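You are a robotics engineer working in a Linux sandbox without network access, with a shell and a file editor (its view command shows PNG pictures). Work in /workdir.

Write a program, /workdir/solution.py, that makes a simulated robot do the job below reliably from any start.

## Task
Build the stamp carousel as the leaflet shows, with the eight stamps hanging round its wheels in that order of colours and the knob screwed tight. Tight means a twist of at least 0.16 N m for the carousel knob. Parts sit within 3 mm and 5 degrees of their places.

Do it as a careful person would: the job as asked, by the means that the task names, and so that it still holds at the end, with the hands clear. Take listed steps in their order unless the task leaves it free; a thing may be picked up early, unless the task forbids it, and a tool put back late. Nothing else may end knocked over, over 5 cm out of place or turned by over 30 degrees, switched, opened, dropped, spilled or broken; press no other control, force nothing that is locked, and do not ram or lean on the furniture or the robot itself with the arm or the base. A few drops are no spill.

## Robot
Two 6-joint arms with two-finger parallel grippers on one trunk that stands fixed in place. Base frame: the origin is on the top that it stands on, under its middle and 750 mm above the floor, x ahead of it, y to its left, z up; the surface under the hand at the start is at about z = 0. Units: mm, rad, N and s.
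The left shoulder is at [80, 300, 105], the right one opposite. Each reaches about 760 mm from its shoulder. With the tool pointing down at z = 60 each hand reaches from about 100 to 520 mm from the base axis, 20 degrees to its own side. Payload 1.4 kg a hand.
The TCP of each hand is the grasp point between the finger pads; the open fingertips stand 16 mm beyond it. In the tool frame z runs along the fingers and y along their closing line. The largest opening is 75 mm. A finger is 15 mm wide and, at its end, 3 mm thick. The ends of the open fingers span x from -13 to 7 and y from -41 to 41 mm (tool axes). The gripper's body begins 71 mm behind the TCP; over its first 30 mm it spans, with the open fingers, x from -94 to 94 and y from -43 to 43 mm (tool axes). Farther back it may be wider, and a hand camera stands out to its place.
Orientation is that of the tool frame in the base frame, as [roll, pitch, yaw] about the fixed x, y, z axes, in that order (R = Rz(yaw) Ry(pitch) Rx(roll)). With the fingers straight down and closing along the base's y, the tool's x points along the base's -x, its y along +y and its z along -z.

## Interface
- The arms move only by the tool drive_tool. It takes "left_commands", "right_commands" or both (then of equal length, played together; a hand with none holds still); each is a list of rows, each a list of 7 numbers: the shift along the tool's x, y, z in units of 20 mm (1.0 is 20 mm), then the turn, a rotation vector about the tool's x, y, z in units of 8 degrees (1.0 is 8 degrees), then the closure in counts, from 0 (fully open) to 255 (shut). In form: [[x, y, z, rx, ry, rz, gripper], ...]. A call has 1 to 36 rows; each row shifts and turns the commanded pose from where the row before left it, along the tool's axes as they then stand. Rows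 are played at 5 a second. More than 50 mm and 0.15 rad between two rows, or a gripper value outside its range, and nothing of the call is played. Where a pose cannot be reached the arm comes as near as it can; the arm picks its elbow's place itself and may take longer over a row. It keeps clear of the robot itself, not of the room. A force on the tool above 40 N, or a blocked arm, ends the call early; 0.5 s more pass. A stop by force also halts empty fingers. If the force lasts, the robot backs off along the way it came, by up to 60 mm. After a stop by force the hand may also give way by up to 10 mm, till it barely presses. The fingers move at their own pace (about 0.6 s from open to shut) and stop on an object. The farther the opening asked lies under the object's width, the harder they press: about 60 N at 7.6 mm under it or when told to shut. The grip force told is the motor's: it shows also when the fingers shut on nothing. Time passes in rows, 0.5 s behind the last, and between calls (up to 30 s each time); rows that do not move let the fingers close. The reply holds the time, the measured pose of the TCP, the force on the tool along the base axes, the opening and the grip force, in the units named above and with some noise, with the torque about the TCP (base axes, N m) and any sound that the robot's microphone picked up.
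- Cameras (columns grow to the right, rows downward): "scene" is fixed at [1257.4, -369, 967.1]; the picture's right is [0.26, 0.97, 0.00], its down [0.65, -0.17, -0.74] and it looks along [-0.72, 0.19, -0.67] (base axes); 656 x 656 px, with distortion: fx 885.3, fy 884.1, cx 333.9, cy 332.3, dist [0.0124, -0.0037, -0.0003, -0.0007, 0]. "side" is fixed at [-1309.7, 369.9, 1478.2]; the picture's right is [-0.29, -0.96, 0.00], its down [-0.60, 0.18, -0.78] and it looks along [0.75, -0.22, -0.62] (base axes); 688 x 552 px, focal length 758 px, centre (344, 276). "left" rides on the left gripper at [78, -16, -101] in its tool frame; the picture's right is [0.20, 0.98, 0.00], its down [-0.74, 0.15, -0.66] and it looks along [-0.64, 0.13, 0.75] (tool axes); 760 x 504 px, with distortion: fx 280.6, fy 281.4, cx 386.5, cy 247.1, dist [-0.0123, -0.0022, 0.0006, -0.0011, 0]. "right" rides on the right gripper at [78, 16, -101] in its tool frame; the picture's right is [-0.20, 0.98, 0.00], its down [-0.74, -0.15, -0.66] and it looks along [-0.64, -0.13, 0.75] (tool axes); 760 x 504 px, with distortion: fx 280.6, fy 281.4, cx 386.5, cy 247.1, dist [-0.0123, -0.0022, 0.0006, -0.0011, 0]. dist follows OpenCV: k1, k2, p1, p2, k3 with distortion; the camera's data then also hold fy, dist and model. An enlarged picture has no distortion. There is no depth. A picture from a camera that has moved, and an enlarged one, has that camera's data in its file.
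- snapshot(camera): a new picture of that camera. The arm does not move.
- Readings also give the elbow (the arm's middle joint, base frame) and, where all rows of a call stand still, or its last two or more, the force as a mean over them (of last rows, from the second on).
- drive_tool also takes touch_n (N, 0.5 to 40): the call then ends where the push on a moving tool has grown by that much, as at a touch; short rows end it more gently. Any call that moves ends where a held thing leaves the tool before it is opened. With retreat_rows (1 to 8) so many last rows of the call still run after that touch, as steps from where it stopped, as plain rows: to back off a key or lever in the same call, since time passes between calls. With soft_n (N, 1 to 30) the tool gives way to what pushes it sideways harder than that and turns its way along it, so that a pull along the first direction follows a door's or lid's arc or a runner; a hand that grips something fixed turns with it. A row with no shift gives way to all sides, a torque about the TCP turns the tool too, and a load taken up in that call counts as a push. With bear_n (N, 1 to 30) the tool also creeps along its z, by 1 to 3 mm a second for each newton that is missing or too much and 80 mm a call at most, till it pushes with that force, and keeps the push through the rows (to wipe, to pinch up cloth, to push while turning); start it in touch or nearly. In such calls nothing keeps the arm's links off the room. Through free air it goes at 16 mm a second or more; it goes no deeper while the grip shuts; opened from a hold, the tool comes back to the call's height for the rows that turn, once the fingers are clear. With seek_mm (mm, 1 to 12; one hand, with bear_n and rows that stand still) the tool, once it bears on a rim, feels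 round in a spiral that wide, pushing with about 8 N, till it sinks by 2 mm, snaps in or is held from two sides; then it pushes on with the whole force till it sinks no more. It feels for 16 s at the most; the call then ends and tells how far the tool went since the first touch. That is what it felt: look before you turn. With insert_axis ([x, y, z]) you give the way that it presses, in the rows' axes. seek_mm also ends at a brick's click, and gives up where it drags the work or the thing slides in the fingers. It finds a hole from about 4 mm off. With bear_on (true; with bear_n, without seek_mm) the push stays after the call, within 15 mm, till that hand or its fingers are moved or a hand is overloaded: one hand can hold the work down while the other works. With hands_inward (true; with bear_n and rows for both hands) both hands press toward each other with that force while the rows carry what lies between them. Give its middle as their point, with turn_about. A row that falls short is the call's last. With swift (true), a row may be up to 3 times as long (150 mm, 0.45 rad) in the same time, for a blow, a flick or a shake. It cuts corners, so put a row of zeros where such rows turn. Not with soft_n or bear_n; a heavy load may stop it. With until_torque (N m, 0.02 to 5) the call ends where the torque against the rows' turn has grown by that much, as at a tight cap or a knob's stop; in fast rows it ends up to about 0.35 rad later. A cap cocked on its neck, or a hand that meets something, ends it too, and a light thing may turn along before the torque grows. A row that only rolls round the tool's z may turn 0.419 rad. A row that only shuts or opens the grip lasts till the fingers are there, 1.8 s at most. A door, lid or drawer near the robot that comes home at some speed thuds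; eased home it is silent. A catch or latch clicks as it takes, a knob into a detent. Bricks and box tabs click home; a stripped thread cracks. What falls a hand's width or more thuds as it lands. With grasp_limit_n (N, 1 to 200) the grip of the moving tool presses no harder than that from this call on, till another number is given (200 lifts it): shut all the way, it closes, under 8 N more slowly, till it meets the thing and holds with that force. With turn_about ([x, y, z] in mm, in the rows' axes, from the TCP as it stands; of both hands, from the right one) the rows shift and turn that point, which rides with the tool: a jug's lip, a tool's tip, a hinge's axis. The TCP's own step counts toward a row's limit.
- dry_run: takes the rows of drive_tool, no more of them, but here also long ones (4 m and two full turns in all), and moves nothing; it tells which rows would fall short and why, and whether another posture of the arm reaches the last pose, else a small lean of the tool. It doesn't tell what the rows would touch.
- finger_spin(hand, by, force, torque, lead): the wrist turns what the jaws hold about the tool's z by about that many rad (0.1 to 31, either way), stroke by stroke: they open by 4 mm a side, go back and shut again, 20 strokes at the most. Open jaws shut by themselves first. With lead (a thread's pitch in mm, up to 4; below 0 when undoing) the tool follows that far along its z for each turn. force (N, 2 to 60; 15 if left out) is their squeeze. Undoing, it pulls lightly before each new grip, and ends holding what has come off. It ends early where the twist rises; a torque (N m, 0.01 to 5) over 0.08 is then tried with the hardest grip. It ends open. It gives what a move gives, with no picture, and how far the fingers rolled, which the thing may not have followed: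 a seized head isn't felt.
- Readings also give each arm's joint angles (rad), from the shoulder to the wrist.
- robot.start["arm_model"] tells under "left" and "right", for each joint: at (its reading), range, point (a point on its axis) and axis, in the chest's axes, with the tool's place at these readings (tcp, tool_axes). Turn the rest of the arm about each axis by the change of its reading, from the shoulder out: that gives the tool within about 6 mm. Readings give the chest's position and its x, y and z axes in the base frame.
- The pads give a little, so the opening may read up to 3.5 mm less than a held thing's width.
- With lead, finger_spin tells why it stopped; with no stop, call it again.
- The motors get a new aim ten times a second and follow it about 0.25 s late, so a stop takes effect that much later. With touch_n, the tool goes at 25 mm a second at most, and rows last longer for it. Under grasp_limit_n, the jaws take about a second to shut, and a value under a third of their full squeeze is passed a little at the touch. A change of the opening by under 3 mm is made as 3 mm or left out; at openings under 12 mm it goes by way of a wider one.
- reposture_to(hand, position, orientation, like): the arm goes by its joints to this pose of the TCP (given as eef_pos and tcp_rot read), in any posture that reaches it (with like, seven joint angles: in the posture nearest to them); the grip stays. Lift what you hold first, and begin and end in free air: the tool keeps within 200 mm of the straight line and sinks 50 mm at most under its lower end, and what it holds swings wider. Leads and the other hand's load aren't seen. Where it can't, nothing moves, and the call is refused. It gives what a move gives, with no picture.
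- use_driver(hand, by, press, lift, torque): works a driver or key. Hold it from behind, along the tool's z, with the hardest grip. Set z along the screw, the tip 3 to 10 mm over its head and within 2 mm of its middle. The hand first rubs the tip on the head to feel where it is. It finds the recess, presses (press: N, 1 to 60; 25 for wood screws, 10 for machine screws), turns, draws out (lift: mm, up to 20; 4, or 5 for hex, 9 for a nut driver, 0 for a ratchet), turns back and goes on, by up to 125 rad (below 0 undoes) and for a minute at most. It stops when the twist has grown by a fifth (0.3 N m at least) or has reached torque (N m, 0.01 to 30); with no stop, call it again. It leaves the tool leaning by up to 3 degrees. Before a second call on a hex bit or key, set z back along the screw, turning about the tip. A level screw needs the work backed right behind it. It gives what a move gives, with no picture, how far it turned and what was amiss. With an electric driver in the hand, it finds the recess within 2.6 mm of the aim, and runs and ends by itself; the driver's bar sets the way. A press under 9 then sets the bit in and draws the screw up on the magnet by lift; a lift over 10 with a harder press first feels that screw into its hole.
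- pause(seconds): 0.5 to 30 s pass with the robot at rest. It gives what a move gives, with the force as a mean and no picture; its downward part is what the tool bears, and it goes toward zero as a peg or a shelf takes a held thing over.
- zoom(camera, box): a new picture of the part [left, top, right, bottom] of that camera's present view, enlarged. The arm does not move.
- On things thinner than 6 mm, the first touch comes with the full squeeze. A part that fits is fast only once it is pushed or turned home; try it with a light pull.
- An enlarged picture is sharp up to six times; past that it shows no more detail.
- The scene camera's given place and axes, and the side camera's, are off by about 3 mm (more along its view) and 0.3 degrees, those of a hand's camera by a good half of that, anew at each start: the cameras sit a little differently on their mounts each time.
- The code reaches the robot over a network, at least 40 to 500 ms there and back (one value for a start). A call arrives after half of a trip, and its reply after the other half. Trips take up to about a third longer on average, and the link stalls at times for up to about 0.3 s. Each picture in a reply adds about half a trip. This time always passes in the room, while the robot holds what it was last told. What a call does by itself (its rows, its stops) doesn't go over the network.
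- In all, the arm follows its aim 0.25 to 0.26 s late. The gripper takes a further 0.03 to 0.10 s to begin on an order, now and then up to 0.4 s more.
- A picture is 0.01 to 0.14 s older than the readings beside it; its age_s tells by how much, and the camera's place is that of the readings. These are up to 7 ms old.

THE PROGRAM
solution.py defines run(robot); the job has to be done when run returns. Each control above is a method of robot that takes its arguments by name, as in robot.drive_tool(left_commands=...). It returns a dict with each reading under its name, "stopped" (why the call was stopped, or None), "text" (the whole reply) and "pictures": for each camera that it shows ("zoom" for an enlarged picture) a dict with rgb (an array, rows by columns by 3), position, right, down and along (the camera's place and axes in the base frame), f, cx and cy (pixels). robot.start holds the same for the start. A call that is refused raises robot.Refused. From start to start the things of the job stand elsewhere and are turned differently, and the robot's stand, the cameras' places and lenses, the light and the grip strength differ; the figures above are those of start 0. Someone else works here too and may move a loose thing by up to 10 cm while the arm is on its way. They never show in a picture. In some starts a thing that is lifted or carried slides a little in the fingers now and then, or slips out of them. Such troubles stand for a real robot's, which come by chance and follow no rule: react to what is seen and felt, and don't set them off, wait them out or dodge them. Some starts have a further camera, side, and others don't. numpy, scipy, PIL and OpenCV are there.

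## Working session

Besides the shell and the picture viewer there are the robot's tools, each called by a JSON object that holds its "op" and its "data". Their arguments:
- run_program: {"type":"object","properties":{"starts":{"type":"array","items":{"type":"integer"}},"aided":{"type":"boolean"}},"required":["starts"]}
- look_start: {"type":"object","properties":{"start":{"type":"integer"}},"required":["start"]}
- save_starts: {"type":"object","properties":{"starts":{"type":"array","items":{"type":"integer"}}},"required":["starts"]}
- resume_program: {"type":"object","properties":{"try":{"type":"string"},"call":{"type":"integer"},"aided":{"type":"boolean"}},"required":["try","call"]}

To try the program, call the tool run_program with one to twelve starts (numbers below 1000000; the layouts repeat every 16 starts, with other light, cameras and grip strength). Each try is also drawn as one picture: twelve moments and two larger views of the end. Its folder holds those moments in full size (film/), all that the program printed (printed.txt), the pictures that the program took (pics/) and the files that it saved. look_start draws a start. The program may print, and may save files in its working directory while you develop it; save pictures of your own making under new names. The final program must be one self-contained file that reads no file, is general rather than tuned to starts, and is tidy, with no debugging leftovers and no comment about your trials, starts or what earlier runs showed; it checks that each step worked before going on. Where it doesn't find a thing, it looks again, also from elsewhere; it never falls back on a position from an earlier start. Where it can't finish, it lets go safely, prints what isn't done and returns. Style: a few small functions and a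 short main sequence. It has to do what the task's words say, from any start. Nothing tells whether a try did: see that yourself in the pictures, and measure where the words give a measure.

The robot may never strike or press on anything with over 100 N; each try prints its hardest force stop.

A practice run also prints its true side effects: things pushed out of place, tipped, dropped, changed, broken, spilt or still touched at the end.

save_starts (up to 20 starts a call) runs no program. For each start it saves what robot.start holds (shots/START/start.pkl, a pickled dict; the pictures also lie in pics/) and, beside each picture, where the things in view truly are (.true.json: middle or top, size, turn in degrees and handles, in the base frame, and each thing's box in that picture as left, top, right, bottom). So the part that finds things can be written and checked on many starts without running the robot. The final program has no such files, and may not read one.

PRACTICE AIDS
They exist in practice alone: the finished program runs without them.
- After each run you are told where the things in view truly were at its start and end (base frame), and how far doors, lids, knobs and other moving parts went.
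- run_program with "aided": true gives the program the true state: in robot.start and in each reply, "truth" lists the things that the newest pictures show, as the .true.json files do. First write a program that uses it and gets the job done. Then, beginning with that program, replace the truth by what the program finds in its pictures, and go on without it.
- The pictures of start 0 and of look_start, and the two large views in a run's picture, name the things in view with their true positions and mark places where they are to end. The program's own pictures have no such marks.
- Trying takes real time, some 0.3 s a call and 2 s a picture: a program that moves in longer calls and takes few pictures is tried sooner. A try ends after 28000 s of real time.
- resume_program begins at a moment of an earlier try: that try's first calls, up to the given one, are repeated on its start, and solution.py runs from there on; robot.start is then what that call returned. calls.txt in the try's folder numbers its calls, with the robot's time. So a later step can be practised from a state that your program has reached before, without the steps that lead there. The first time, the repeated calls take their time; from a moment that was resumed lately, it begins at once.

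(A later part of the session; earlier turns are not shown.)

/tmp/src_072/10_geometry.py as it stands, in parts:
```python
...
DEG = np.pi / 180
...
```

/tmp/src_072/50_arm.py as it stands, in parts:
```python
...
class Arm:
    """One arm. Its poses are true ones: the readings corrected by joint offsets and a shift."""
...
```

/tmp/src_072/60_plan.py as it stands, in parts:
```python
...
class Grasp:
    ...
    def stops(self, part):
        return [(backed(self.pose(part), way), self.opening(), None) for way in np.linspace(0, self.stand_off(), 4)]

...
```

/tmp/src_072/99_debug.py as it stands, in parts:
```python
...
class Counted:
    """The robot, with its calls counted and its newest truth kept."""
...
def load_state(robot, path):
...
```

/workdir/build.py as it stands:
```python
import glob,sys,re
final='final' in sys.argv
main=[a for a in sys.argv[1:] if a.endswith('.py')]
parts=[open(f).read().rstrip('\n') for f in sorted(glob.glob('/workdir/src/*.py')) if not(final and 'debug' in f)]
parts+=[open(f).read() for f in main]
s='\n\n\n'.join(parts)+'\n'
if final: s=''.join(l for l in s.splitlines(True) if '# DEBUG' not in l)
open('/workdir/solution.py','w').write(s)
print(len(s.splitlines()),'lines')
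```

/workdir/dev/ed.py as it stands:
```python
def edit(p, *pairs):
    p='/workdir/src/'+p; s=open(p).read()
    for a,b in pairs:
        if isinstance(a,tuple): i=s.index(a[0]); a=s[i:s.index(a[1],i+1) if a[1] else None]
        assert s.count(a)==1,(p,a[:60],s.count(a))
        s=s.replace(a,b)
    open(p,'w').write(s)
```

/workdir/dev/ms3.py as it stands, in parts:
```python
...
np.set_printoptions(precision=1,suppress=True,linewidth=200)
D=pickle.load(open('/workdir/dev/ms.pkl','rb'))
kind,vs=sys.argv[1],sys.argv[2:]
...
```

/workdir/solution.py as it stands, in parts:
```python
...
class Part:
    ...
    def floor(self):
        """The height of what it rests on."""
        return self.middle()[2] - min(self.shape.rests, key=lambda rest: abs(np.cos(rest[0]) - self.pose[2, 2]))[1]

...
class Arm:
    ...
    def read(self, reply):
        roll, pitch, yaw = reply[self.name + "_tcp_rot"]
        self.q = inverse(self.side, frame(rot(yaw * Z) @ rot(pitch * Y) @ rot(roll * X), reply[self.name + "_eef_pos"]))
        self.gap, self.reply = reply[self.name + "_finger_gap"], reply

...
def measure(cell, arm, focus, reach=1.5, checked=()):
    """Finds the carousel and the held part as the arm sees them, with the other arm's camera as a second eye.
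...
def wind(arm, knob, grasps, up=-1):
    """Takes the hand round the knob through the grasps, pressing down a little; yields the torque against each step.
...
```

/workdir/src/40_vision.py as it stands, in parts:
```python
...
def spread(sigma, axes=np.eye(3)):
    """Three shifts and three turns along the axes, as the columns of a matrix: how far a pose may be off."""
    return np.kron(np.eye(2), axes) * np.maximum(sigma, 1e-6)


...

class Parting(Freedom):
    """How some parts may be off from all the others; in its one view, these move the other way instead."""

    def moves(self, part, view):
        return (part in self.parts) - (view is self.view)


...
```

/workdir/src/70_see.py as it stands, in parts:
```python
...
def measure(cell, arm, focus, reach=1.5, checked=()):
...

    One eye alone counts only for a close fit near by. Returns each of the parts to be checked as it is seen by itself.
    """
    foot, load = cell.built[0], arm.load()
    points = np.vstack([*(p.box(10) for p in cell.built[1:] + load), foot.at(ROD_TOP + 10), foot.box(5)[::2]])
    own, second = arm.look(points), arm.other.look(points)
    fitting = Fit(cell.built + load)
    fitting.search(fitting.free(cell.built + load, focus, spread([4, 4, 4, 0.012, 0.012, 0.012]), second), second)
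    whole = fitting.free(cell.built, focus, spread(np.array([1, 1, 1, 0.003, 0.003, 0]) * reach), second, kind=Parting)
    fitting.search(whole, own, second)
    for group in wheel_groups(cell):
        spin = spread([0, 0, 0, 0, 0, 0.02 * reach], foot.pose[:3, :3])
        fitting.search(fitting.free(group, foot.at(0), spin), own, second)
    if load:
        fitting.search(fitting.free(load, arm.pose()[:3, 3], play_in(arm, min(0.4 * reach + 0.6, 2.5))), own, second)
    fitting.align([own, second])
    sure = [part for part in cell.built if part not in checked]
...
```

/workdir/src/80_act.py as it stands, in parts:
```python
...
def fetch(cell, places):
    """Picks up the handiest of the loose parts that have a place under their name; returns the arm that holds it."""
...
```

```bash
cd /workdir; d=runs/075_start10020; grep -v "twist\|BIG\|truth\|CHECK" $d/debug.txt | sed -n '8,22p;60,82p' | cut -c1-150; grep "^measure\|knob height\|twist\|AGAIN" $d/debug.txt | awk '/twist/{printf "%s ", $2; t=1; next} {if(t)print ""; t=0; print}' | cut -c1-150 | sed 's/^measure left \[\([^]]*\)\].*\[\(.*\)\]$/m \1 | \2/' | tail -62
```

```text
  crept 2 2 [ 0.44 -0.45  0.06]
  w -1 44 miss [ 1.47  0.2  -0.62] cmd [-1.65  0.08 -1.39] F [0.8, -1.8, 0.9]
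  w -1 44 miss [ 1.15 -0.46 -0.59] cmd [-1.7   0.11 -1.59] F [-0.1, -0.9, 0.9]
  w -1 44 miss [ 1.81 -0.54 -0.53] cmd [-1.76  0.14 -1.77] F [-0.3, -0.9, 0.8]
  w -1 44 miss [1.75 0.21 0.47] cmd [-1.83  0.17 -1.93] F [-0.5, -0.5, -0.1]
  w -1 44 miss [ 2.32 -0.66  0.34] cmd [-1.9   0.2  -1.78] F [0.2, -1.0, 1.1]
  w -1 44 miss [ 2.3  -1.09  0.57] cmd [-1.97  0.23 -1.66] F [-1.2, -0.8, 0.4]
  w -1 44 miss [1.84 0.37 3.45] cmd [-2.05  0.26 -1.47] F [-2.2, 1.0, -0.4]
  w -1 44 miss [ 1.31 -0.39  1.82] cmd [-2.13  0.28 -0.41] F [-1.4, 0.6, -0.7]
  w -1 44 miss [ 1.16 -0.18  1.13] cmd [-2.2   0.3   0.15] F [-0.6, 0.3, -1.0]
  w -1 44 miss [ 1.57 -0.44  0.91] cmd [-2.26  0.31  0.52] F [-0.6, 0.7, -1.2]
  w -1 44 miss [ 2.02 -0.59  0.15] cmd [-2.32  0.32  0.81] F [-0.5, 0.4, -1.0]
  w -1 44 miss [ 2.1  -1.06 -0.54] cmd [-2.37  0.32  0.87] F [-1.0, -1.0, -1.1]
  w 6 44 miss [ 1.03 -0.53 -3.1 ] cmd [-2.48  0.34  0.9 ] F [0.3, 0.4, 0.3]
  w 6 44 miss [ 1.85 -1.42 -1.51] cmd [-2.56  0.36 -0.01] F [1.0, -0.3, 0.9]
  w 6 44 miss [ 0.66 -0.7   3.67] cmd [-1.97  0.15 -2.6 ] F [-0.7, 0.1, -1.0]
  crept 2 2 [-0.02  0.32 -0.33]
measure left [0.83 0.81 0.   0.  ] [0.04] [0.02] [ 0.2 -4.5  0.1 -0.7 -0.9  0.1] [ 0.  -0.2  0.  -0.   0.1 -0. ]
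knob height 3 177.73 25 0
  w -1 0 miss [-0.99 -0.91 -1.43] cmd [-0.91 -0.29  0.46] F [-0.4, -1.4, 1.5]
  w -1 0 miss [-1.18 -0.03 -1.4 ] cmd [-0.96 -0.27  0.02] F [0.7, -1.5, 0.9]
  w -1 0 miss [-1.43  0.87 -1.53] cmd [-1.02 -0.24 -0.41] F [1.2, -1.1, 0.1]
  w -1 0 miss [-1.47  1.51 -1.55] cmd [-1.09 -0.21 -0.87] F [1.2, -1.7, 0.0]
  w -1 0 miss [-1.13  2.39 -1.53] cmd [-1.16 -0.17 -1.33] F [0.7, -1.9, 1.5]
  w -1 0 miss [-0.81  3.17 -1.54] cmd [-1.23 -0.14 -1.77] F [0.8, -1.7, 2.3]
  w -1 0 miss [-0.6   3.67 -1.38] cmd [-1.31 -0.12 -2.22] F [-2.0, -0.7, 0.3]
  w -1 0 miss [-0.11  4.49 -1.52] cmd [-1.38 -0.1  -2.62] F [-1.9, -0.7, 0.9]
  w -1 0 miss [ 0.46  4.81 -1.41] cmd [-1.45 -0.08 -3.05] F [-3.1, -1.2, 1.1]
  w -1 0 miss [ 1.28  5.25 -1.51] cmd [-1.52 -0.07 -3.46] F [-2.4, 0.0, 0.1]
  w -1 0 miss [ 1.95  5.4  -1.57] cmd [-1.57 -0.06 -3.89] F [-2.1, -1.9, 0.5]
  w -1 0 miss [ 2.65  5.54 -1.69] cmd [-1.62 -0.06 -4.35] F [-1.7, 0.1, 0.6]
  w 6 44 miss [ 1.04 -0.44  0.84] cmd [-1.73 -0.04 -3.  ] F [-0.7, 0.3, 0.0]
  w 6 44 miss [ 1.42 -0.5   0.53] cmd [-1.8  -0.01 -2.74] F [1.3, 0.5, 1.6]
  w 6 44 miss [ 0.57 -0.14  3.72] cmd [-1.86  0.01 -2.59] F [-0.1, 0.9, -1.2]
  crept 2 2 [0.7  0.39 0.52]
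measure left [0.85 0.87 0.   0.  ] [-0.15] [-0.22] [ 0.9 -3.8  0.3 -0.6 -1.   0. ] [-0.1  0.1 -0.2 -0.   0.  -0. ]
knob height 4 177.18 25 0
  w -1 0 miss [-0.3  -0.41 -1.57] cmd [-1.34  0.46  0.98] F [1.6, -0.7, 0.1]
m 0.84 0.81 0.   0.   |  2.8  1.7  2.5  0.3  0.5 -0. 
m 0.81 0.81 0.   0.   |  0.2  3.8 -0.   0.5  0.5 -0. 
knob height 1 178.39 25 0
0.03 0.0 0.01 0.06 0.02 0.03 0.04 0.03 0.0 0.06 0.01 0.01 
m 0.82 0.79 0.   0.   |  0.   0.3 -0.2  0.   0.1 -0. 
knob height 2 177.93 25 0
0.02 0.02 0.03 0.05 -0.02 0.0 0.01 0.04 0.03 0.07 0.01 0.0 
m 0.83 0.81 0.   0.   |  0.  -0.2  0.  -0.   0.1 -0. 
knob height 3 177.73 25 0
0.01 0.02 0.03 0.06 0.03 -0.02 -0.01 0.04 0.1 0.07 0.02 -0.01 
m 0.85 0.87 0.   0.   | -0.1  0.1 -0.2 -0.   0.  -0. 
knob height 4 177.18 25 0
0.02 0.02 0.01 0.03 0.03 0.06 -0.03 0.06 0.02 0.02 0.07 0.0 
m 0.82 0.83 0.   0.   |  0.1  0.2  0.3  0.  -0.  -0. 
knob height 5 177.25 25 0
0.03 -0.04 0.04 0.07 0.03 0.0 0.0 0.01 0.03 0.05 0.07 0.01 
m 0.81 0.83 0.   0.   |  0.  -0.1 -0.2 -0.  -0.  -0. 
knob height 6 176.53 25 0
0.02 -0.02 0.04 0.04 -0.01 0.02 -0.01 0.07 0.0 0.06 0.07 0.02 
m 0.84 0.82 0.   0.   | -0.6  0.2 -0.4 -0.1  0.  -0. 
knob height 7 175.88 25 0
0.02 -0.02 0.05 0.06 0.03 0.02 0.01 0.04 0.06 0.05 0.04 0.0 
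m 0.84 0.81 0.   0.   |  0.5 -0.5  1.1 -0.1 -0.1 -0. 
knob height 8 176.92 25 0
0.08 0.01 0.03 0.07 0.02 0.03 -0.01 0.01 0.05 0.04 0.05 0.01 
m 0.77 0.79 0.   0.   |  0.   0.2 -0.2  0.1  0.1 -0. 
knob height 9 175.43 25 0
0.03 0.01 0.07 0.05 0.01 0.03 0.0 0.04 0.01 0.07 0.07 0.02 
m 0.82 0.79 0.   0.   |  0.1  0.2 -0.1  0.1  0.   0. 
knob height 10 175.2 25 0
0.02 0.0 0.01 0.04 -0.01 0.05 0.01 0.07 0.04 0.06 0.03 0.01 
m 0.87 0.82 0.   0.   |  0.1  0.3 -0.1  0.  -0.   0. 
knob height 11 174.86 25 0
0.03 0.0 0.02 0.06 -0.03 0.02 0.03 0.08 0.06 0.04 0.02 0.02 
m 0.87 0.82 0.   0.   | -0.1 -0.3 -0.2 -0.   0.   0. 
knob height 12 174.44 25 0
0.06 -0.01 0.04 0.02 0.02 0.01 0.02 0.07 0.04 0.08 0.0 -0.01 
m 0.83 0.81 0.   0.   | -0.1  0.6 -0.2 -0.   0.  -0. 
knob height 13 173.98 25 0
0.06 -0.02 0.03 0.04 0.0 0.0 0.0 0.02 0.0 0.05 0.07 0.0 
m 0.83 0.81 0.   0.   | -0.1 -0.5  0.4 -0.  -0.1 -0. 
knob height 14 174.37 25 0
0.08 -0.01 0.08 0.02 0.03 0.02 -0.01 0.04 0.03 0.07 0.03 0.02 
m 0.8  0.81 0.   0.   |  0.2  0.2 -0.4  0.   0.   0. 
knob height 15 173.43 25 0
0.04 -0.01 0.03 0.08 0.04 0.03 -0.05 0.06 0.03 0.03 0.07 0.03 
m 0.85 0.81 0.   0.   | -0.2  0.  -0.  -0.   0.  -0. 
knob height 16 173.23 25 0
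0.02 -0.01 0.08 0.07 0.0 -0.01 0.02 0.07 0.03 0.05 0.06 0.02 
m 0.85 0.8  0.   0.   |  0.2 -0.1  0.3  0.1 -0.  -0. 
knob height 17 173.34 25 0
0.06 0.01 0.02 0.05 -0.02 0.01 0.01 0.06 0.03 0.05 0.02 0.02 
m 0.82 0.82 0.   0.   | -0.1  0.  -0.3 -0.  -0.1  0. 
knob height 18 172.37 25 0
0.05 0.02 0.04 0.05 0.03 0.04 -0.02 0.03 0.14 0.22 0.3 
m 0.87 0.83 0.   0.   |  0.1  0.1  0.4  0.   0.1 -0. 
knob height 19 172.66 25 1
0.16 0.56 
m 0.86 0.82 0.   0.   | -0.3  0.1 -0.1 -0.  -0.1 -0. 
knob height 20 172.35 25 2
```

```bash
cd /workdir; grep -n -B7 -A3 "REFUSED" runs/073_start10025/debug.txt | grep -v "route\|outline" | cut -c1-170; grep -n -B4 -A1 "REFUSED" runs/068_start10009/debug.txt | grep "plan\|REFUSED\|spot" | cut -c1-170
```

```text
234-plan blue 20.21 right (59, 24) 50.0 120.0 False
239-spot right [0.88] [-1.84  2.33  0.67] in hand [ 15.11  -1.72 106.96] [0.82 0.74]
241:REFUSED
--
283-plan blue 19.4 right (59, 24) 50.0 120.0 False
288-spot right [0.88] [ 0.05  2.29 -2.28] in hand [ 18.71  -1.67 107.51] [0.81]
290:REFUSED
294-plan blue 38.43 right (59, 24) 50.0 120.0 False
299-spot right [0.85] [0.47 0.33 0.71] in hand [ 17.97   0.27 104.12] [0.81]
301:REFUSED
305-plan blue 58.69 right (59, 24) 51.7 113.4 True
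310-spot right [0.87] [ 0.01 -0.29  0.46] in hand [15.2  -0.47 82.57] [0.82]
312:REFUSED
236-spot right [0.88] [-2.34  2.42 -0.48] in hand [ 15.18  -1.25 107.58] [0.81 0.76]
238:REFUSED
284-spot right [0.89] [-0.1   3.34  0.05] in hand [ 14.27  -3.08 108.11] [0.85]
286:REFUSED
295-spot right [0.88] [ 0.06 -0.39 -0.03] in hand [ 16.18  -1.64 104.73] [0.85]
297:REFUSED
```

```bash
cd /workdir; sed -n 305,345p runs/073_start10025/debug.txt | grep "plan\|REFUSED\|spot\|gripped\|load\|state" | cut -c1-170; sed -n 232,284p runs/073_start10025/debug.txt | grep "state\|plan"; c=$(grep "=== state 05" runs/073_start10025/debug.txt | cut -d' ' -f5); sed -n "$((c+1)),$((c+32))p" runs/073_start10025/calls.txt | cut -d' ' -f4 | tr '\n' ' '
```

```text
plan blue 58.69 right (59, 24) 51.7 113.4 True
spot right [0.87] [ 0.01 -0.29  0.46] in hand [15.2  -0.47 82.57] [0.82]
REFUSED
plan blue 64.58 right (59, 24) 43.3 126.6 True
spot right [0.9] [-0.63 -0.89 -0.64] in hand [16.41  1.14 87.16] [0.87]
spot right [0.88] [-0.27  0.16  1.63] in hand [16.67 -0.71 62.47] [0.85]
spot right [0.85] [ 0.62 -0.58 -0.78] in hand [18.85 -0.47 31.41] [0.88]
gripped right 22.9 24 21.9 off [2.33 0.22 0.97]
load right 0.81 [ 0.09  0.03 -0.17] [ 0.05 -0.26 -0.15]
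=== state 06 call 314 time 654.6 532.2 real 1263
plan blue 20.21 right (59, 24) 50.0 120.0 False
plan black 25.66 right (59, 24) 50.0 80.0 False
=== state 07 call 391 time 747.9 799.0 real 1410
plan blue 19.4 right (59, 24) 50.0 120.0 False
dry_run drive_tool zoom dry_run drive_tool drive_tool drive_tool zoom drive_tool drive_tool drive_tool drive_tool drive_tool drive_tool drive_tool drive_tool drive_tool zoom drive_tool drive_tool drive_tool drive_tool zoom drive_tool zoom zoom drive_tool drive_tool drive_tool drive_tool drive_tool zoom 
```

```bash
cd /workdir; sed -n "392,430p" runs/073_start10025/calls.txt | cut -d' ' -f1,4 | tr '\n' ' '; sed -n 283,316p runs/073_start10025/debug.txt | grep "route\|plan\|REF" | tr '\n' ';'; cat > dev/r_probe.py <<'EOF'
def can_pass(self, stops):
    legs = [np.linspace(a, b, 36 // len(stops), endpoint=False) for a, b in zip([self.aim, *stops], stops)]
    rows = self.rows([*np.vstack(legs), stops[-1]])
    text = self.robot.dry_run(**{self.name + "_commands": rows})["text"]
    print(len(stops), len(rows), (np.array([self.aim, *stops]) / DEG).round().tolist(), text[:600])
    return "fall short" not in text


Arm.can_pass = can_pass


def run(robot):
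    robot = Counted(robot, 391)
    cell = load_state(robot, "/workdir/runs/073_start10025/state_07.pkl")
    arm = fetch(cell, {"blue": cell.slots["blue"]})
EOF
python3 build.py dev/r_probe.py
```

```text
392 drive_tool 393 dry_run 394 drive_tool 395 zoom 396 dry_run 397 drive_tool 398 drive_tool 399 drive_tool 400 drive_tool 401 dry_run 402 drive_tool 403 zoom 404 dry_run 405 drive_tool 406 drive_tool 407 drive_tool 408 drive_tool 409 dry_run 410 drive_tool 411 zoom 412 dry_run 413 drive_tool 414 drive_tool 415 drive_tool 416 drive_tool 417 dry_run 418 drive_tool 419 zoom 420 dry_run 421 drive_tool 422 drive_tool 423 zoom 424 drive_tool 425 drive_tool 426 drive_tool 427 drive_tool 428 drive_tool 429 drive_tool 430 drive_tool plan blue 19.4 right (59, 24) 50.0 120.0 False;route left 1 67.6;route right 1 46.83;route right 1 46.83;route right 1 43.96;REFUSED;route right 1 46.83;route right 1 87.3;route left 1 67.6;plan blue 38.43 right (59, 24) 50.0 120.0 False;route left 1 67.6;route right 1 43.96;route right 1 43.96;route right 1 43.71;REFUSED;route right 1 43.96;route right 1 87.3;route left 1 67.6;plan blue 58.69 right (59, 24) 51.7 113.4 True;route left 1 67.6;route right 1 59.98;route right 1 59.98;route right 1 59.5;REFUSED;route right 1 59.5;route right 1 87.3;route left 1 67.6;plan blue 64.58 right (59, 24) 43.3 126.6 True;2259 lines
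```

{"op": "resume_program", "data": {"try": "073_start10025", "call": 391}}

```text
start 10025: the program ran to its end; ended at 930 s after 50 calls; force stops 0; side effects: sc shipped is still touched; picture: runs/076_start10025/film.png
truly, at the start (base frame, mm): carousel foot middle [324.0, 116.0, 91.0], turned -80.0 degrees; spacer tube middle [202.0, 434.0, 28.0], turned 103.0 degrees; large stamp wheel middle [393.0, 308.0, 19.0], turned -93.0 degrees; urgent stamp middle [273.0, -106.0, 43.0], turned -86.0 degrees; shipped stamp middle [151.0, 260.0, 35.0], turned 127.0 degrees; checked stamp middle [213.0, -175.0, 43.0], turned -86.0 degrees; draft stamp middle [279.0, 314.0, 43.0], turned -93.0 degrees; void stamp middle [204.0, 338.0, 43.0], turned 137.0 degrees; spacer tube middle [252.0, -237.0, 36.0], turned -86.0 degrees; small stamp wheel middle [440.0, -204.0, 19.0], turned -5.0 degrees; filed stamp middle [236.0, 249.0, 43.0], turned 29.0 degrees; received stamp middle [463.0, -92.0, 43.0], turned 41.0 degrees; export stamp middle [366.0, -115.0, 43.0], turned 85.0 degrees; carousel knob middle [342.0, -239.0, 20.0], turned -86.0 degrees; left stamp board middle [324.0, 312.0, 12.0], turned -93.0 degrees; ballpoint pen middle [271.0, -320.0, 4.0], turned -172.0 degrees
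truly, at the end (base frame, mm): carousel foot middle [324.0, 116.0, 91.0], turned -80.0 degrees; spacer tube middle [202.0, 434.0, 28.0], turned 103.0 degrees; large stamp wheel middle [324.0, 115.0, 84.0], turned -147.0 degrees; urgent stamp middle [321.0, 63.0, 65.0], turned -61.0 degrees; shipped stamp middle [167.0, -150.0, 243.0], turned 58.0 degrees; checked stamp middle [357.0, 156.0, 65.0], turned -85.0 degrees; draft stamp middle [296.0, 159.0, 65.0], turned -170.0 degrees; void stamp middle [274.0, 102.0, 65.0], turned 116.0 degrees; spacer tube middle [325.0, 116.0, 46.0], turned 1.0 degrees; small stamp wheel middle [440.0, -204.0, 19.0], turned -5.0 degrees; filed stamp middle [236.0, 249.0, 43.0], turned 29.0 degrees; received stamp middle [463.0, -92.0, 43.0], turned 41.0 degrees; export stamp middle [366.0, -115.0, 43.0], turned 85.0 degrees; carousel knob middle [342.0, -238.0, 20.0], turned -86.0 degrees; left stamp board middle [324.0, 312.0, 12.0], turned -93.0 degrees; right stamp board middle [322.0, -168.0, 12.0], turned -86.0 degrees
3 36 [[57.0, -42.0, 102.0, 70.0, 0.0, 0.0], [69.0, 28.0, 80.0, 32.0, -38.0, -38.0], [75.0, 39.0, 74.0, 23.0, -34.0, -32.0], [72.0, 33.0, 60.0, 44.0, -36.0, -35.0]] every row is in reach
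3 36 [[69.0, 28.0, 80.0, 32.0, -38.0, -38.0], [69.0, 28.0, 79.0, 32.0, -38.0, -38.0], [75.0, 40.0, 74.0, 23.0, -34.0, -32.0], [72.0, 34.0, 60.0, 44.0, -36.0, -35.0]] right hand would fall short: row 24 (row 24: the arm would meet the other arm; short by 6.0 mm and 0.0 rad; another posture of the arm reaches the last pose)
3 36 [[57.0, -42.0, 102.0, 70.0, 0.0, 0.0], [69.0, 28.0, 79.0, 32.0, -38.0, -38.0], [75.0, 40.0, 74.0, 23.0, -34.0, -32.0], [72.0, 34.0, 60.0, 44.0, -36.0, -35.0]] every row is in reach
3 36 [[69.0, 28.0, 79.0, 32.0, -38.0, -38.0], [69.0, 28.0, 80.0, 31.0, -38.0, -38.0], [75.0, 40.0, 74.0, 22.0, -34.0, -32.0], [72.0, 34.0, 60.0, 44.0, -36.0, -35.0]] right hand would fall short: row 24 (row 24: the arm would meet the other arm; short by 6.0 mm and 0.0 rad; another posture of the arm reaches the last pose)
3 36 [[57.0, -42.0, 102.0, 70.0, 0.0, 0.0], [70.0, 27.0, 88.0, 18.0, -37.0, -31.0], [74.0, 36.0, 82.0, 13.0, -34.0, -27.0], [70.0, 25.0, 76.0, 32.0, -37.0, -31.0]] every row is in reach
3 36 [[70.0, 27.0, 88.0, 18.0, -37.0, -31.0], [70.0, 27.0, 88.0, 18.0, -37.0, -31.0], [74.0, 36.0, 82.0, 13.0, -34.0, -27.0], [70.0, 25.0, 76.0, 32.0, -37.0, -31.0]] right hand would fall short: row 24 (row 24: the arm would meet the other arm; short by 5.0 mm and 0.0 rad; another posture of the arm reaches the last pose)
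3 36 [[57.0, -42.0, 102.0, 70.0, 0.0, 0.0], [75.0, 18.0, 96.0, 15.0, -20.0, -16.0], [78.0, 34.0, 85.0, 9.0, -18.0, -13.0], [77.0, 24.0, 77.0, 28.0, -19.0, -15.0]] right hand would fall short: row 24, 25 (row 24: the arm would meet the other arm; short by 3.0 mm and 0.0 rad; another posture of the arm reaches the last pose)
3 36 [[57.0, -42.0, 102.0, 70.0, 0.0, 0.0], [71.0, 40.0, 58.0, 49.0, -36.0, -45.0], [75.0, 47.0, 57.0, 42.0, -34.0, -42.0], [71.0, 47.0, 32.0, 70.0, -36.0, -46.0]] every row is in reach
3 36 [[71.0, 40.0, 58.0, 49.0, -36.0, -45.0], [71.0, 40.0, 59.0, 49.0, -36.0, -45.0], [75.0, 46.0, 58.0, 42.0, -34.0, -42.0], [71.0, 46.0, 33.0, 69.0, -36.0, -46.0]] every row is in reach
```

```bash
cd /workdir; cat > /tmp/e.py <<'EOF'
import sys; sys.path.insert(0,'/workdir/dev')
from ed import edit
edit('40_vision.py',
('''class Parting(Freedom):
    """How some parts may be off from all the others; in its one view, these move the other way instead."""
''','''class Relative(Freedom):
    """How some parts may be off from the rest. In the one view they stay, and the rest moves the opposite way."""
'''))
edit('70_see.py',
('''spread(np.array([1, 1, 1, 0.003, 0.003, 0]) * reach), second, kind=Parting)''','''spread(np.array([1, 1, 1, 0.003, 0.003, 0]) * reach), second, kind=Relative)'''))
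EOF
python3 /tmp/e.py; python3 build.py final; python3 dev/undef.py | tail -2; awk 'length>120' solution.py; grep -n -i "debug\|pickle\|open(\|trial\|layout" solution.py; sed -n 1,32p solution.py; cat src/45_find.py src/55_calibrate.py | head -215
```

```text
2120 lines
undefined set()
unused {'run'}
"""Builds the stamp carousel with two arms, guided by their hand cameras.

Lengths are in mm, angles in rad; a pose is a 4 x 4 matrix in the base frame.
"""
import time
from collections import Counter
from contextlib import contextmanager, suppress
from copy import copy
from dataclasses import dataclass, replace
from functools import cache
from itertools import compress, cycle, groupby, product

import cv2
import numpy as np
from numpy.linalg import inv, norm
from scipy.linalg import block_diag
from scipy.ndimage import gaussian_filter1d, maximum_filter
from scipy.optimize import least_squares, linear_sum_assignment
from scipy.spatial import ConvexHull
from scipy.spatial.distance import cdist

DEG = np.pi / 180
X, Y, Z = np.eye(3)


class Trouble(Exception):
    """A step did not work; it may be tried again."""


# ---------------------------------------------------------------- geometry

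def rot(vector):
# ---------------------------------------------------------------- finding things

STEP, TILE = 4, 15
UNSHIFTED = np.zeros((1, 1, 3))
GRID = np.stack(np.meshgrid(np.arange(-80, 820, STEP), np.arange(-690, 690, STEP), [4], indexing="ij"), -1)[:, :, 0]


def resting(shape, rest, place, yaw):
    """A part at rest on a surface at the place; yaw is where its top points if it lies."""
    R = rot(yaw * Z) @ rot(rest[0] * Y)
    return Part(shape, frame(R, place + rest[1] * Z - shape.height / 2 * R[:, 2]))


def scan(view, shape, rest, blur=2.5):
    """For each place of GRID: how well the shape at rest fits there (NaN if out of view), and at which yaw."""
    lying = abs(np.sin(rest[0])) > 0.5
    yaws = np.arange(0, 180 if shape is TUBE else 360, 15) * DEG if lying else [0.0]
    middles = GRID + rest[1] * Z
    seen = view.sees(middles) & (norm(middles - view.eye(), axis=2) < 750)
    fits, turns = np.full(seen.shape, np.nan), np.zeros(seen.shape)
    for i, j in product(*(range(0, n, TILE) for n in seen.shape)):
        tile = np.s_[i:i + TILE, j:j + TILE]
        places = middles[tile][seen[tile]]
        if len(places):
            centre, scores = places.mean(0), []
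            for yaw in yaws:
                R = rot(yaw * Z) @ rot(rest[0] * Y)
                points, tangents = shape.sketch((view.eye() - centre) @ R)
                scores.append(view.scores(centre + points @ R.T, tangents @ R.T, (places - centre)[:, None], blur))
            fits[tile][seen[tile]], turns[tile][seen[tile]] = np.max(scores, 0), np.take(yaws, np.argmax(scores, 0))
    tone = view.tone_at(shape, GRID + (10 if shape is FOOT else rest[1]) * Z)
    if shape is KNOB:
        tone *= 1 - np.mean([view.tone_at(shape, middles + 32 * level(a)) for a in np.arange(8) * np.pi / 4], 0)
    return fits * (0.3 + 0.7 * maximum_filter(tone, 3)), turns


def peaks(fits, count):
    fits = np.nan_to_num(fits)
    cells = np.argwhere((fits == maximum_filter(fits, 7)) & (fits > 0.05))
    return sorted(map(tuple, cells), key=lambda c: -fits[c])[:count]


def fit_foot(view, foot):
    """Fits the foot in a view whose camera may be off by several degrees."""
    for sigma in ([10, 10, 10, 0.05, 0.05, 0], [3, 3, 3, 0.02, 0.02, 0]):
        foot = fit(view, foot, spread(sigma))
    return foot


def find_foot(view):
    """The best fit of the foot anywhere in a view that is not calibrated yet."""
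    told, guesses = view.pose, []
    for error in np.arange(-7.5, 8, 2.5) * DEG:
        view.pose = told @ frame(rot(error * X))
        fits = scan(view, FOOT, FOOT.rests[0], 3)[0]
        for peak in peaks(fits, 2):
            guesses.append((fits[peak], resting(FOOT, FOOT.rests[0], GRID[peak], 0).moved(told @ inv(view.pose))))
    view.pose = told
    found = [fit_foot(view, foot) for _, foot in sorted(guesses, key=lambda g: -g[0])[:6]]
    for foot in found:
        foot.score *= looks_right(view, foot)
    return max(found, key=lambda foot: foot.score, default=None)


def looks_right(view, part):
    """From 0 to 1: whether the part has its tone and, if it is all black, stands out from what is around it."""
    solid = part.cylinders()[-1:] if part.shape.slots else part.cylinders()[:1 if part.shape is FOOT else 2]
    inside, near, far = (view.silhouette(solid, margin) & view.mask for margin in (-2, 2, 6))
    own, around = (view.tone(part.shape)[area].sum() / 255 / (area.sum() + 1) for area in (inside, far & ~near))
    return np.clip(0.3 + 1.4 * own if part.shape is STAMP or part.shape.slots else 0.4 + own - around, 0.3, 1)


def turned_to_fit(view, wheel):
    """The wheel turned so that its slots lie on the picture's."""
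    yaws = np.arange(-180, 180, 2 * wheel.shape.slots) * DEG / wheel.shape.slots
    turned = [wheel.turned(yaw) for yaw in yaws]
    points, tangents = wheel.shape.slotted_rim(1.5)
    return max(turned, key=lambda w: view.scores(apply(w.pose, points), tangents @ w.pose[:3, :3].T, UNSHIFTED, 2))


def rest_doubt(part, reach):
    """How far a part at rest may be off."""
    lean = 0.07 if part.lying() or part.leaning() else 0.004
    return spread([reach] * 3 + [lean, lean, 0.02 * bool(part.shape.slots)], part.pose[:3, :3])


def fit_resting(view, guess):
    """Fits a part at rest, and rates the fit."""
    part = fit(view, guess, rest_doubt(guess, 4))
    if guess.shape.slots:
        part = fit(view, turned_to_fit(view, part), rest_doubt(part, 1))
    in_sight = view.sees(part.spine()).mean()
    part.score *= looks_right(view, part) * min(1, in_sight + 0.3)
    return part


def guesses(views, shape, rest, count):
    """The likeliest places of a shape at this rest, as two views agree on them."""
    fits, turns = np.nan_to_num(np.array([scan(view, shape, rest) for view in views])).swapaxes(0, 1)
    agreed = cv2.GaussianBlur(np.sort(maximum_filter(fits, (1, 3, 3)), 0)[-2:].mean(0), (0, 0), 1)
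    found = []
    for i, j in peaks(agreed, count):
        yaw = turns[fits[:, i, j].argmax(), i, j]
        ends = (0, np.pi) if 1 < rest[0] < 2 and shape is not TUBE else (0,)
        found += [resting(shape, rest, GRID[i, j], yaw + end) for end in ends]
    return found


def nearest_views(views, part):
    return sorted((v for v in views if v.sees(part.middle())), key=lambda v: norm(part.middle() - v.eye()))


def confirm(views, guess):
    """The guess placed and rated by the nearest views that show it, and its fits in those that agree."""
    fits = sorted(((fit_resting(v, guess), v) for v in nearest_views(views, guess)[:4]), key=lambda f: -f[0].score)
    if not fits:
        return guess, []
    best = fits[0][0]
    score = 0.6 * best.score + 0.4 * (fits[1][0].score if len(fits) > 1 else 0.4)
    fits = [(part, view) for part, view in fits if part.score >= 0.7 * best.score]
    weights, places = [np.diag([0.01, 0.01, 1])], [guess.middle()]
    for part, view in fits:
        ray = unit(part.middle() - view.eye())
        weights.append(np.eye(3) - 0.97 * np.outer(ray, ray))
        places.append(part.middle())
    middle = np.linalg.solve(sum(weights), sum(w @ p for w, p in zip(weights, places)))
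    colour = np.median([v.colour(part.at(59), 6) / (v.colour(part.at(30), 2).mean() + 1) for part, v in fits], axis=0)
    return Part(guess.shape, shifted(best.pose, middle - best.middle()), guess.shape.name, colour, score), fits


def propped(views, part):
    """The part fitted in the nearest views as one that may lean far from its usual rest."""
    for view in nearest_views(views, part)[:2]:
        guess = part
        for reach, lean in ((8, 0.18), (4, 0.1)):
            guess = fit(view, guess, spread([reach] * 3 + [lean, lean, 0], guess.pose[:3, :3]))
        yield guess


def find_parts(views, shape, count, known):
    """Up to count parts of the shape besides the known ones; they are then covered in the views."""
    found, doubtful = [], []

    def apart(part):
        inside = gaps_to(np.r_[part.middle(), 0][None], np.vstack([p.cylinders() for p in known])).min() < 3
        return not inside and all(norm(part.middle() - p.middle()) > 22 for p in found)

    def accept(candidates, least):
        for part, fits in sorted(candidates, key=lambda c: -c[0].score):
            if len(found) < count and part.score > least and apart(part):
                found.append(part)
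                for fitted, view in fits:
                    view.cover(fitted.cylinders())

    for rest in shape.rests:
        if len(found) < count:
            candidates = [confirm(views, g) for g in guesses(views, shape, rest, count - len(found) + 5)]
            debug("candidates", shape.height, rest, np.array([c[0].score for c in candidates]))  # DEBUG
            accept(candidates, 0.94 if shape is KNOB else 0.8)
            doubtful += candidates
    if len(found) < count:
        likeliest = sorted((part for part, _ in doubtful if apart(part)), key=lambda p: -p.score)
        doubtful += [confirm(views, g) for part in likeliest[:count - len(found) + 6] for g in propped(views, part)]
        debug("leaning", np.array([c[0].score for c in doubtful[-2 * (count - len(found) + 6):]]))  # DEBUG
    accept(doubtful, 0.6)
    return found


def name_stamps(stamps, names):
    """Gives each stamp the one of these colours that its head has, judged against its wooden neck."""
    misfit = np.log([s.colour + 0.05 for s in stamps])[:, None] - np.log([np.add(COLOURS[n], 0.05) for n in names])
    misfit -= 0.5 * misfit.mean(2, keepdims=True)
    for i, j in zip(*linear_sum_assignment((misfit ** 2).sum(2))):
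        stamps[i].name = names[j]
# ---------------------------------------------------------------- calibration

# Expected size and spread of an arm's errors: joint offsets, shift of its base, shift and turn of its camera.
ERROR_MEAN = np.r_[np.array([0, 0.3, -0.2, 0, 0, 0]) * DEG, np.zeros(9)]
ERROR_SIGMA = np.r_[np.array([0.4, 0.5, 0.4, 4, 2, 2.5]) * DEG, [30] * 3, 1.2, 1.2, 1.5, [0.2 * DEG] * 3]


def sighting(arm, view, foot):
    return arm, arm.q, apply(inv(view.pose), [foot.at(0), foot.at(ROD_TOP)])


def rod_ends(seen):
    arm, q, ends = seen
    return apply(arm.pose(q) @ arm.mount, ends)


def calibrate(arms, sightings):
    """Sets the arms' errors so that all sightings of the rod show one upright rod on the table; returns its place."""
    def misfits(x):
        gauge = []
        for arm, error in zip(arms, x[2:].reshape(2, -1) * ERROR_SIGMA + ERROR_MEAN):
            arm.offsets, arm.shift, arm.mount = error[:6], error[6:9], arm.told_mount @ twist(error[9:], np.zeros(3))
            usual = tool([300, 300 * arm.side, 130], 0, 0)
            gauge += [*(arm.pose(inverse(arm.side, usual)) - usual)[:3, 3] / 4]
        rods = [rod_ends(seen) - [[*x[:2], 0], [*x[:2], ROD_TOP]] for seen in sightings]
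        return np.r_[np.ravel(rods) / 1.5, x[2:], gauge]

    x = least_squares(misfits, np.r_[300, np.zeros(31)]).x
    worst = abs(misfits(x)[:6 * len(sightings)]).reshape(-1, 6).max(1)
    debug("calibrated", x[:2], worst, *(arm.offsets / DEG for arm in arms))  # DEBUG
    if worst.max() > 5 and len(sightings) > 2:
        del sightings[worst.argmax()]
        return calibrate(arms, sightings)
    return np.array([*x[:2], 0])
```

```bash
cd /workdir; cp solution.py /tmp/solution_077.py; rm -rf /tmp/src_077; cp -r src /tmp/src_077
python3 -c "import ast;ast.parse(open('solution.py').read())"
```

```text
(no output)
```

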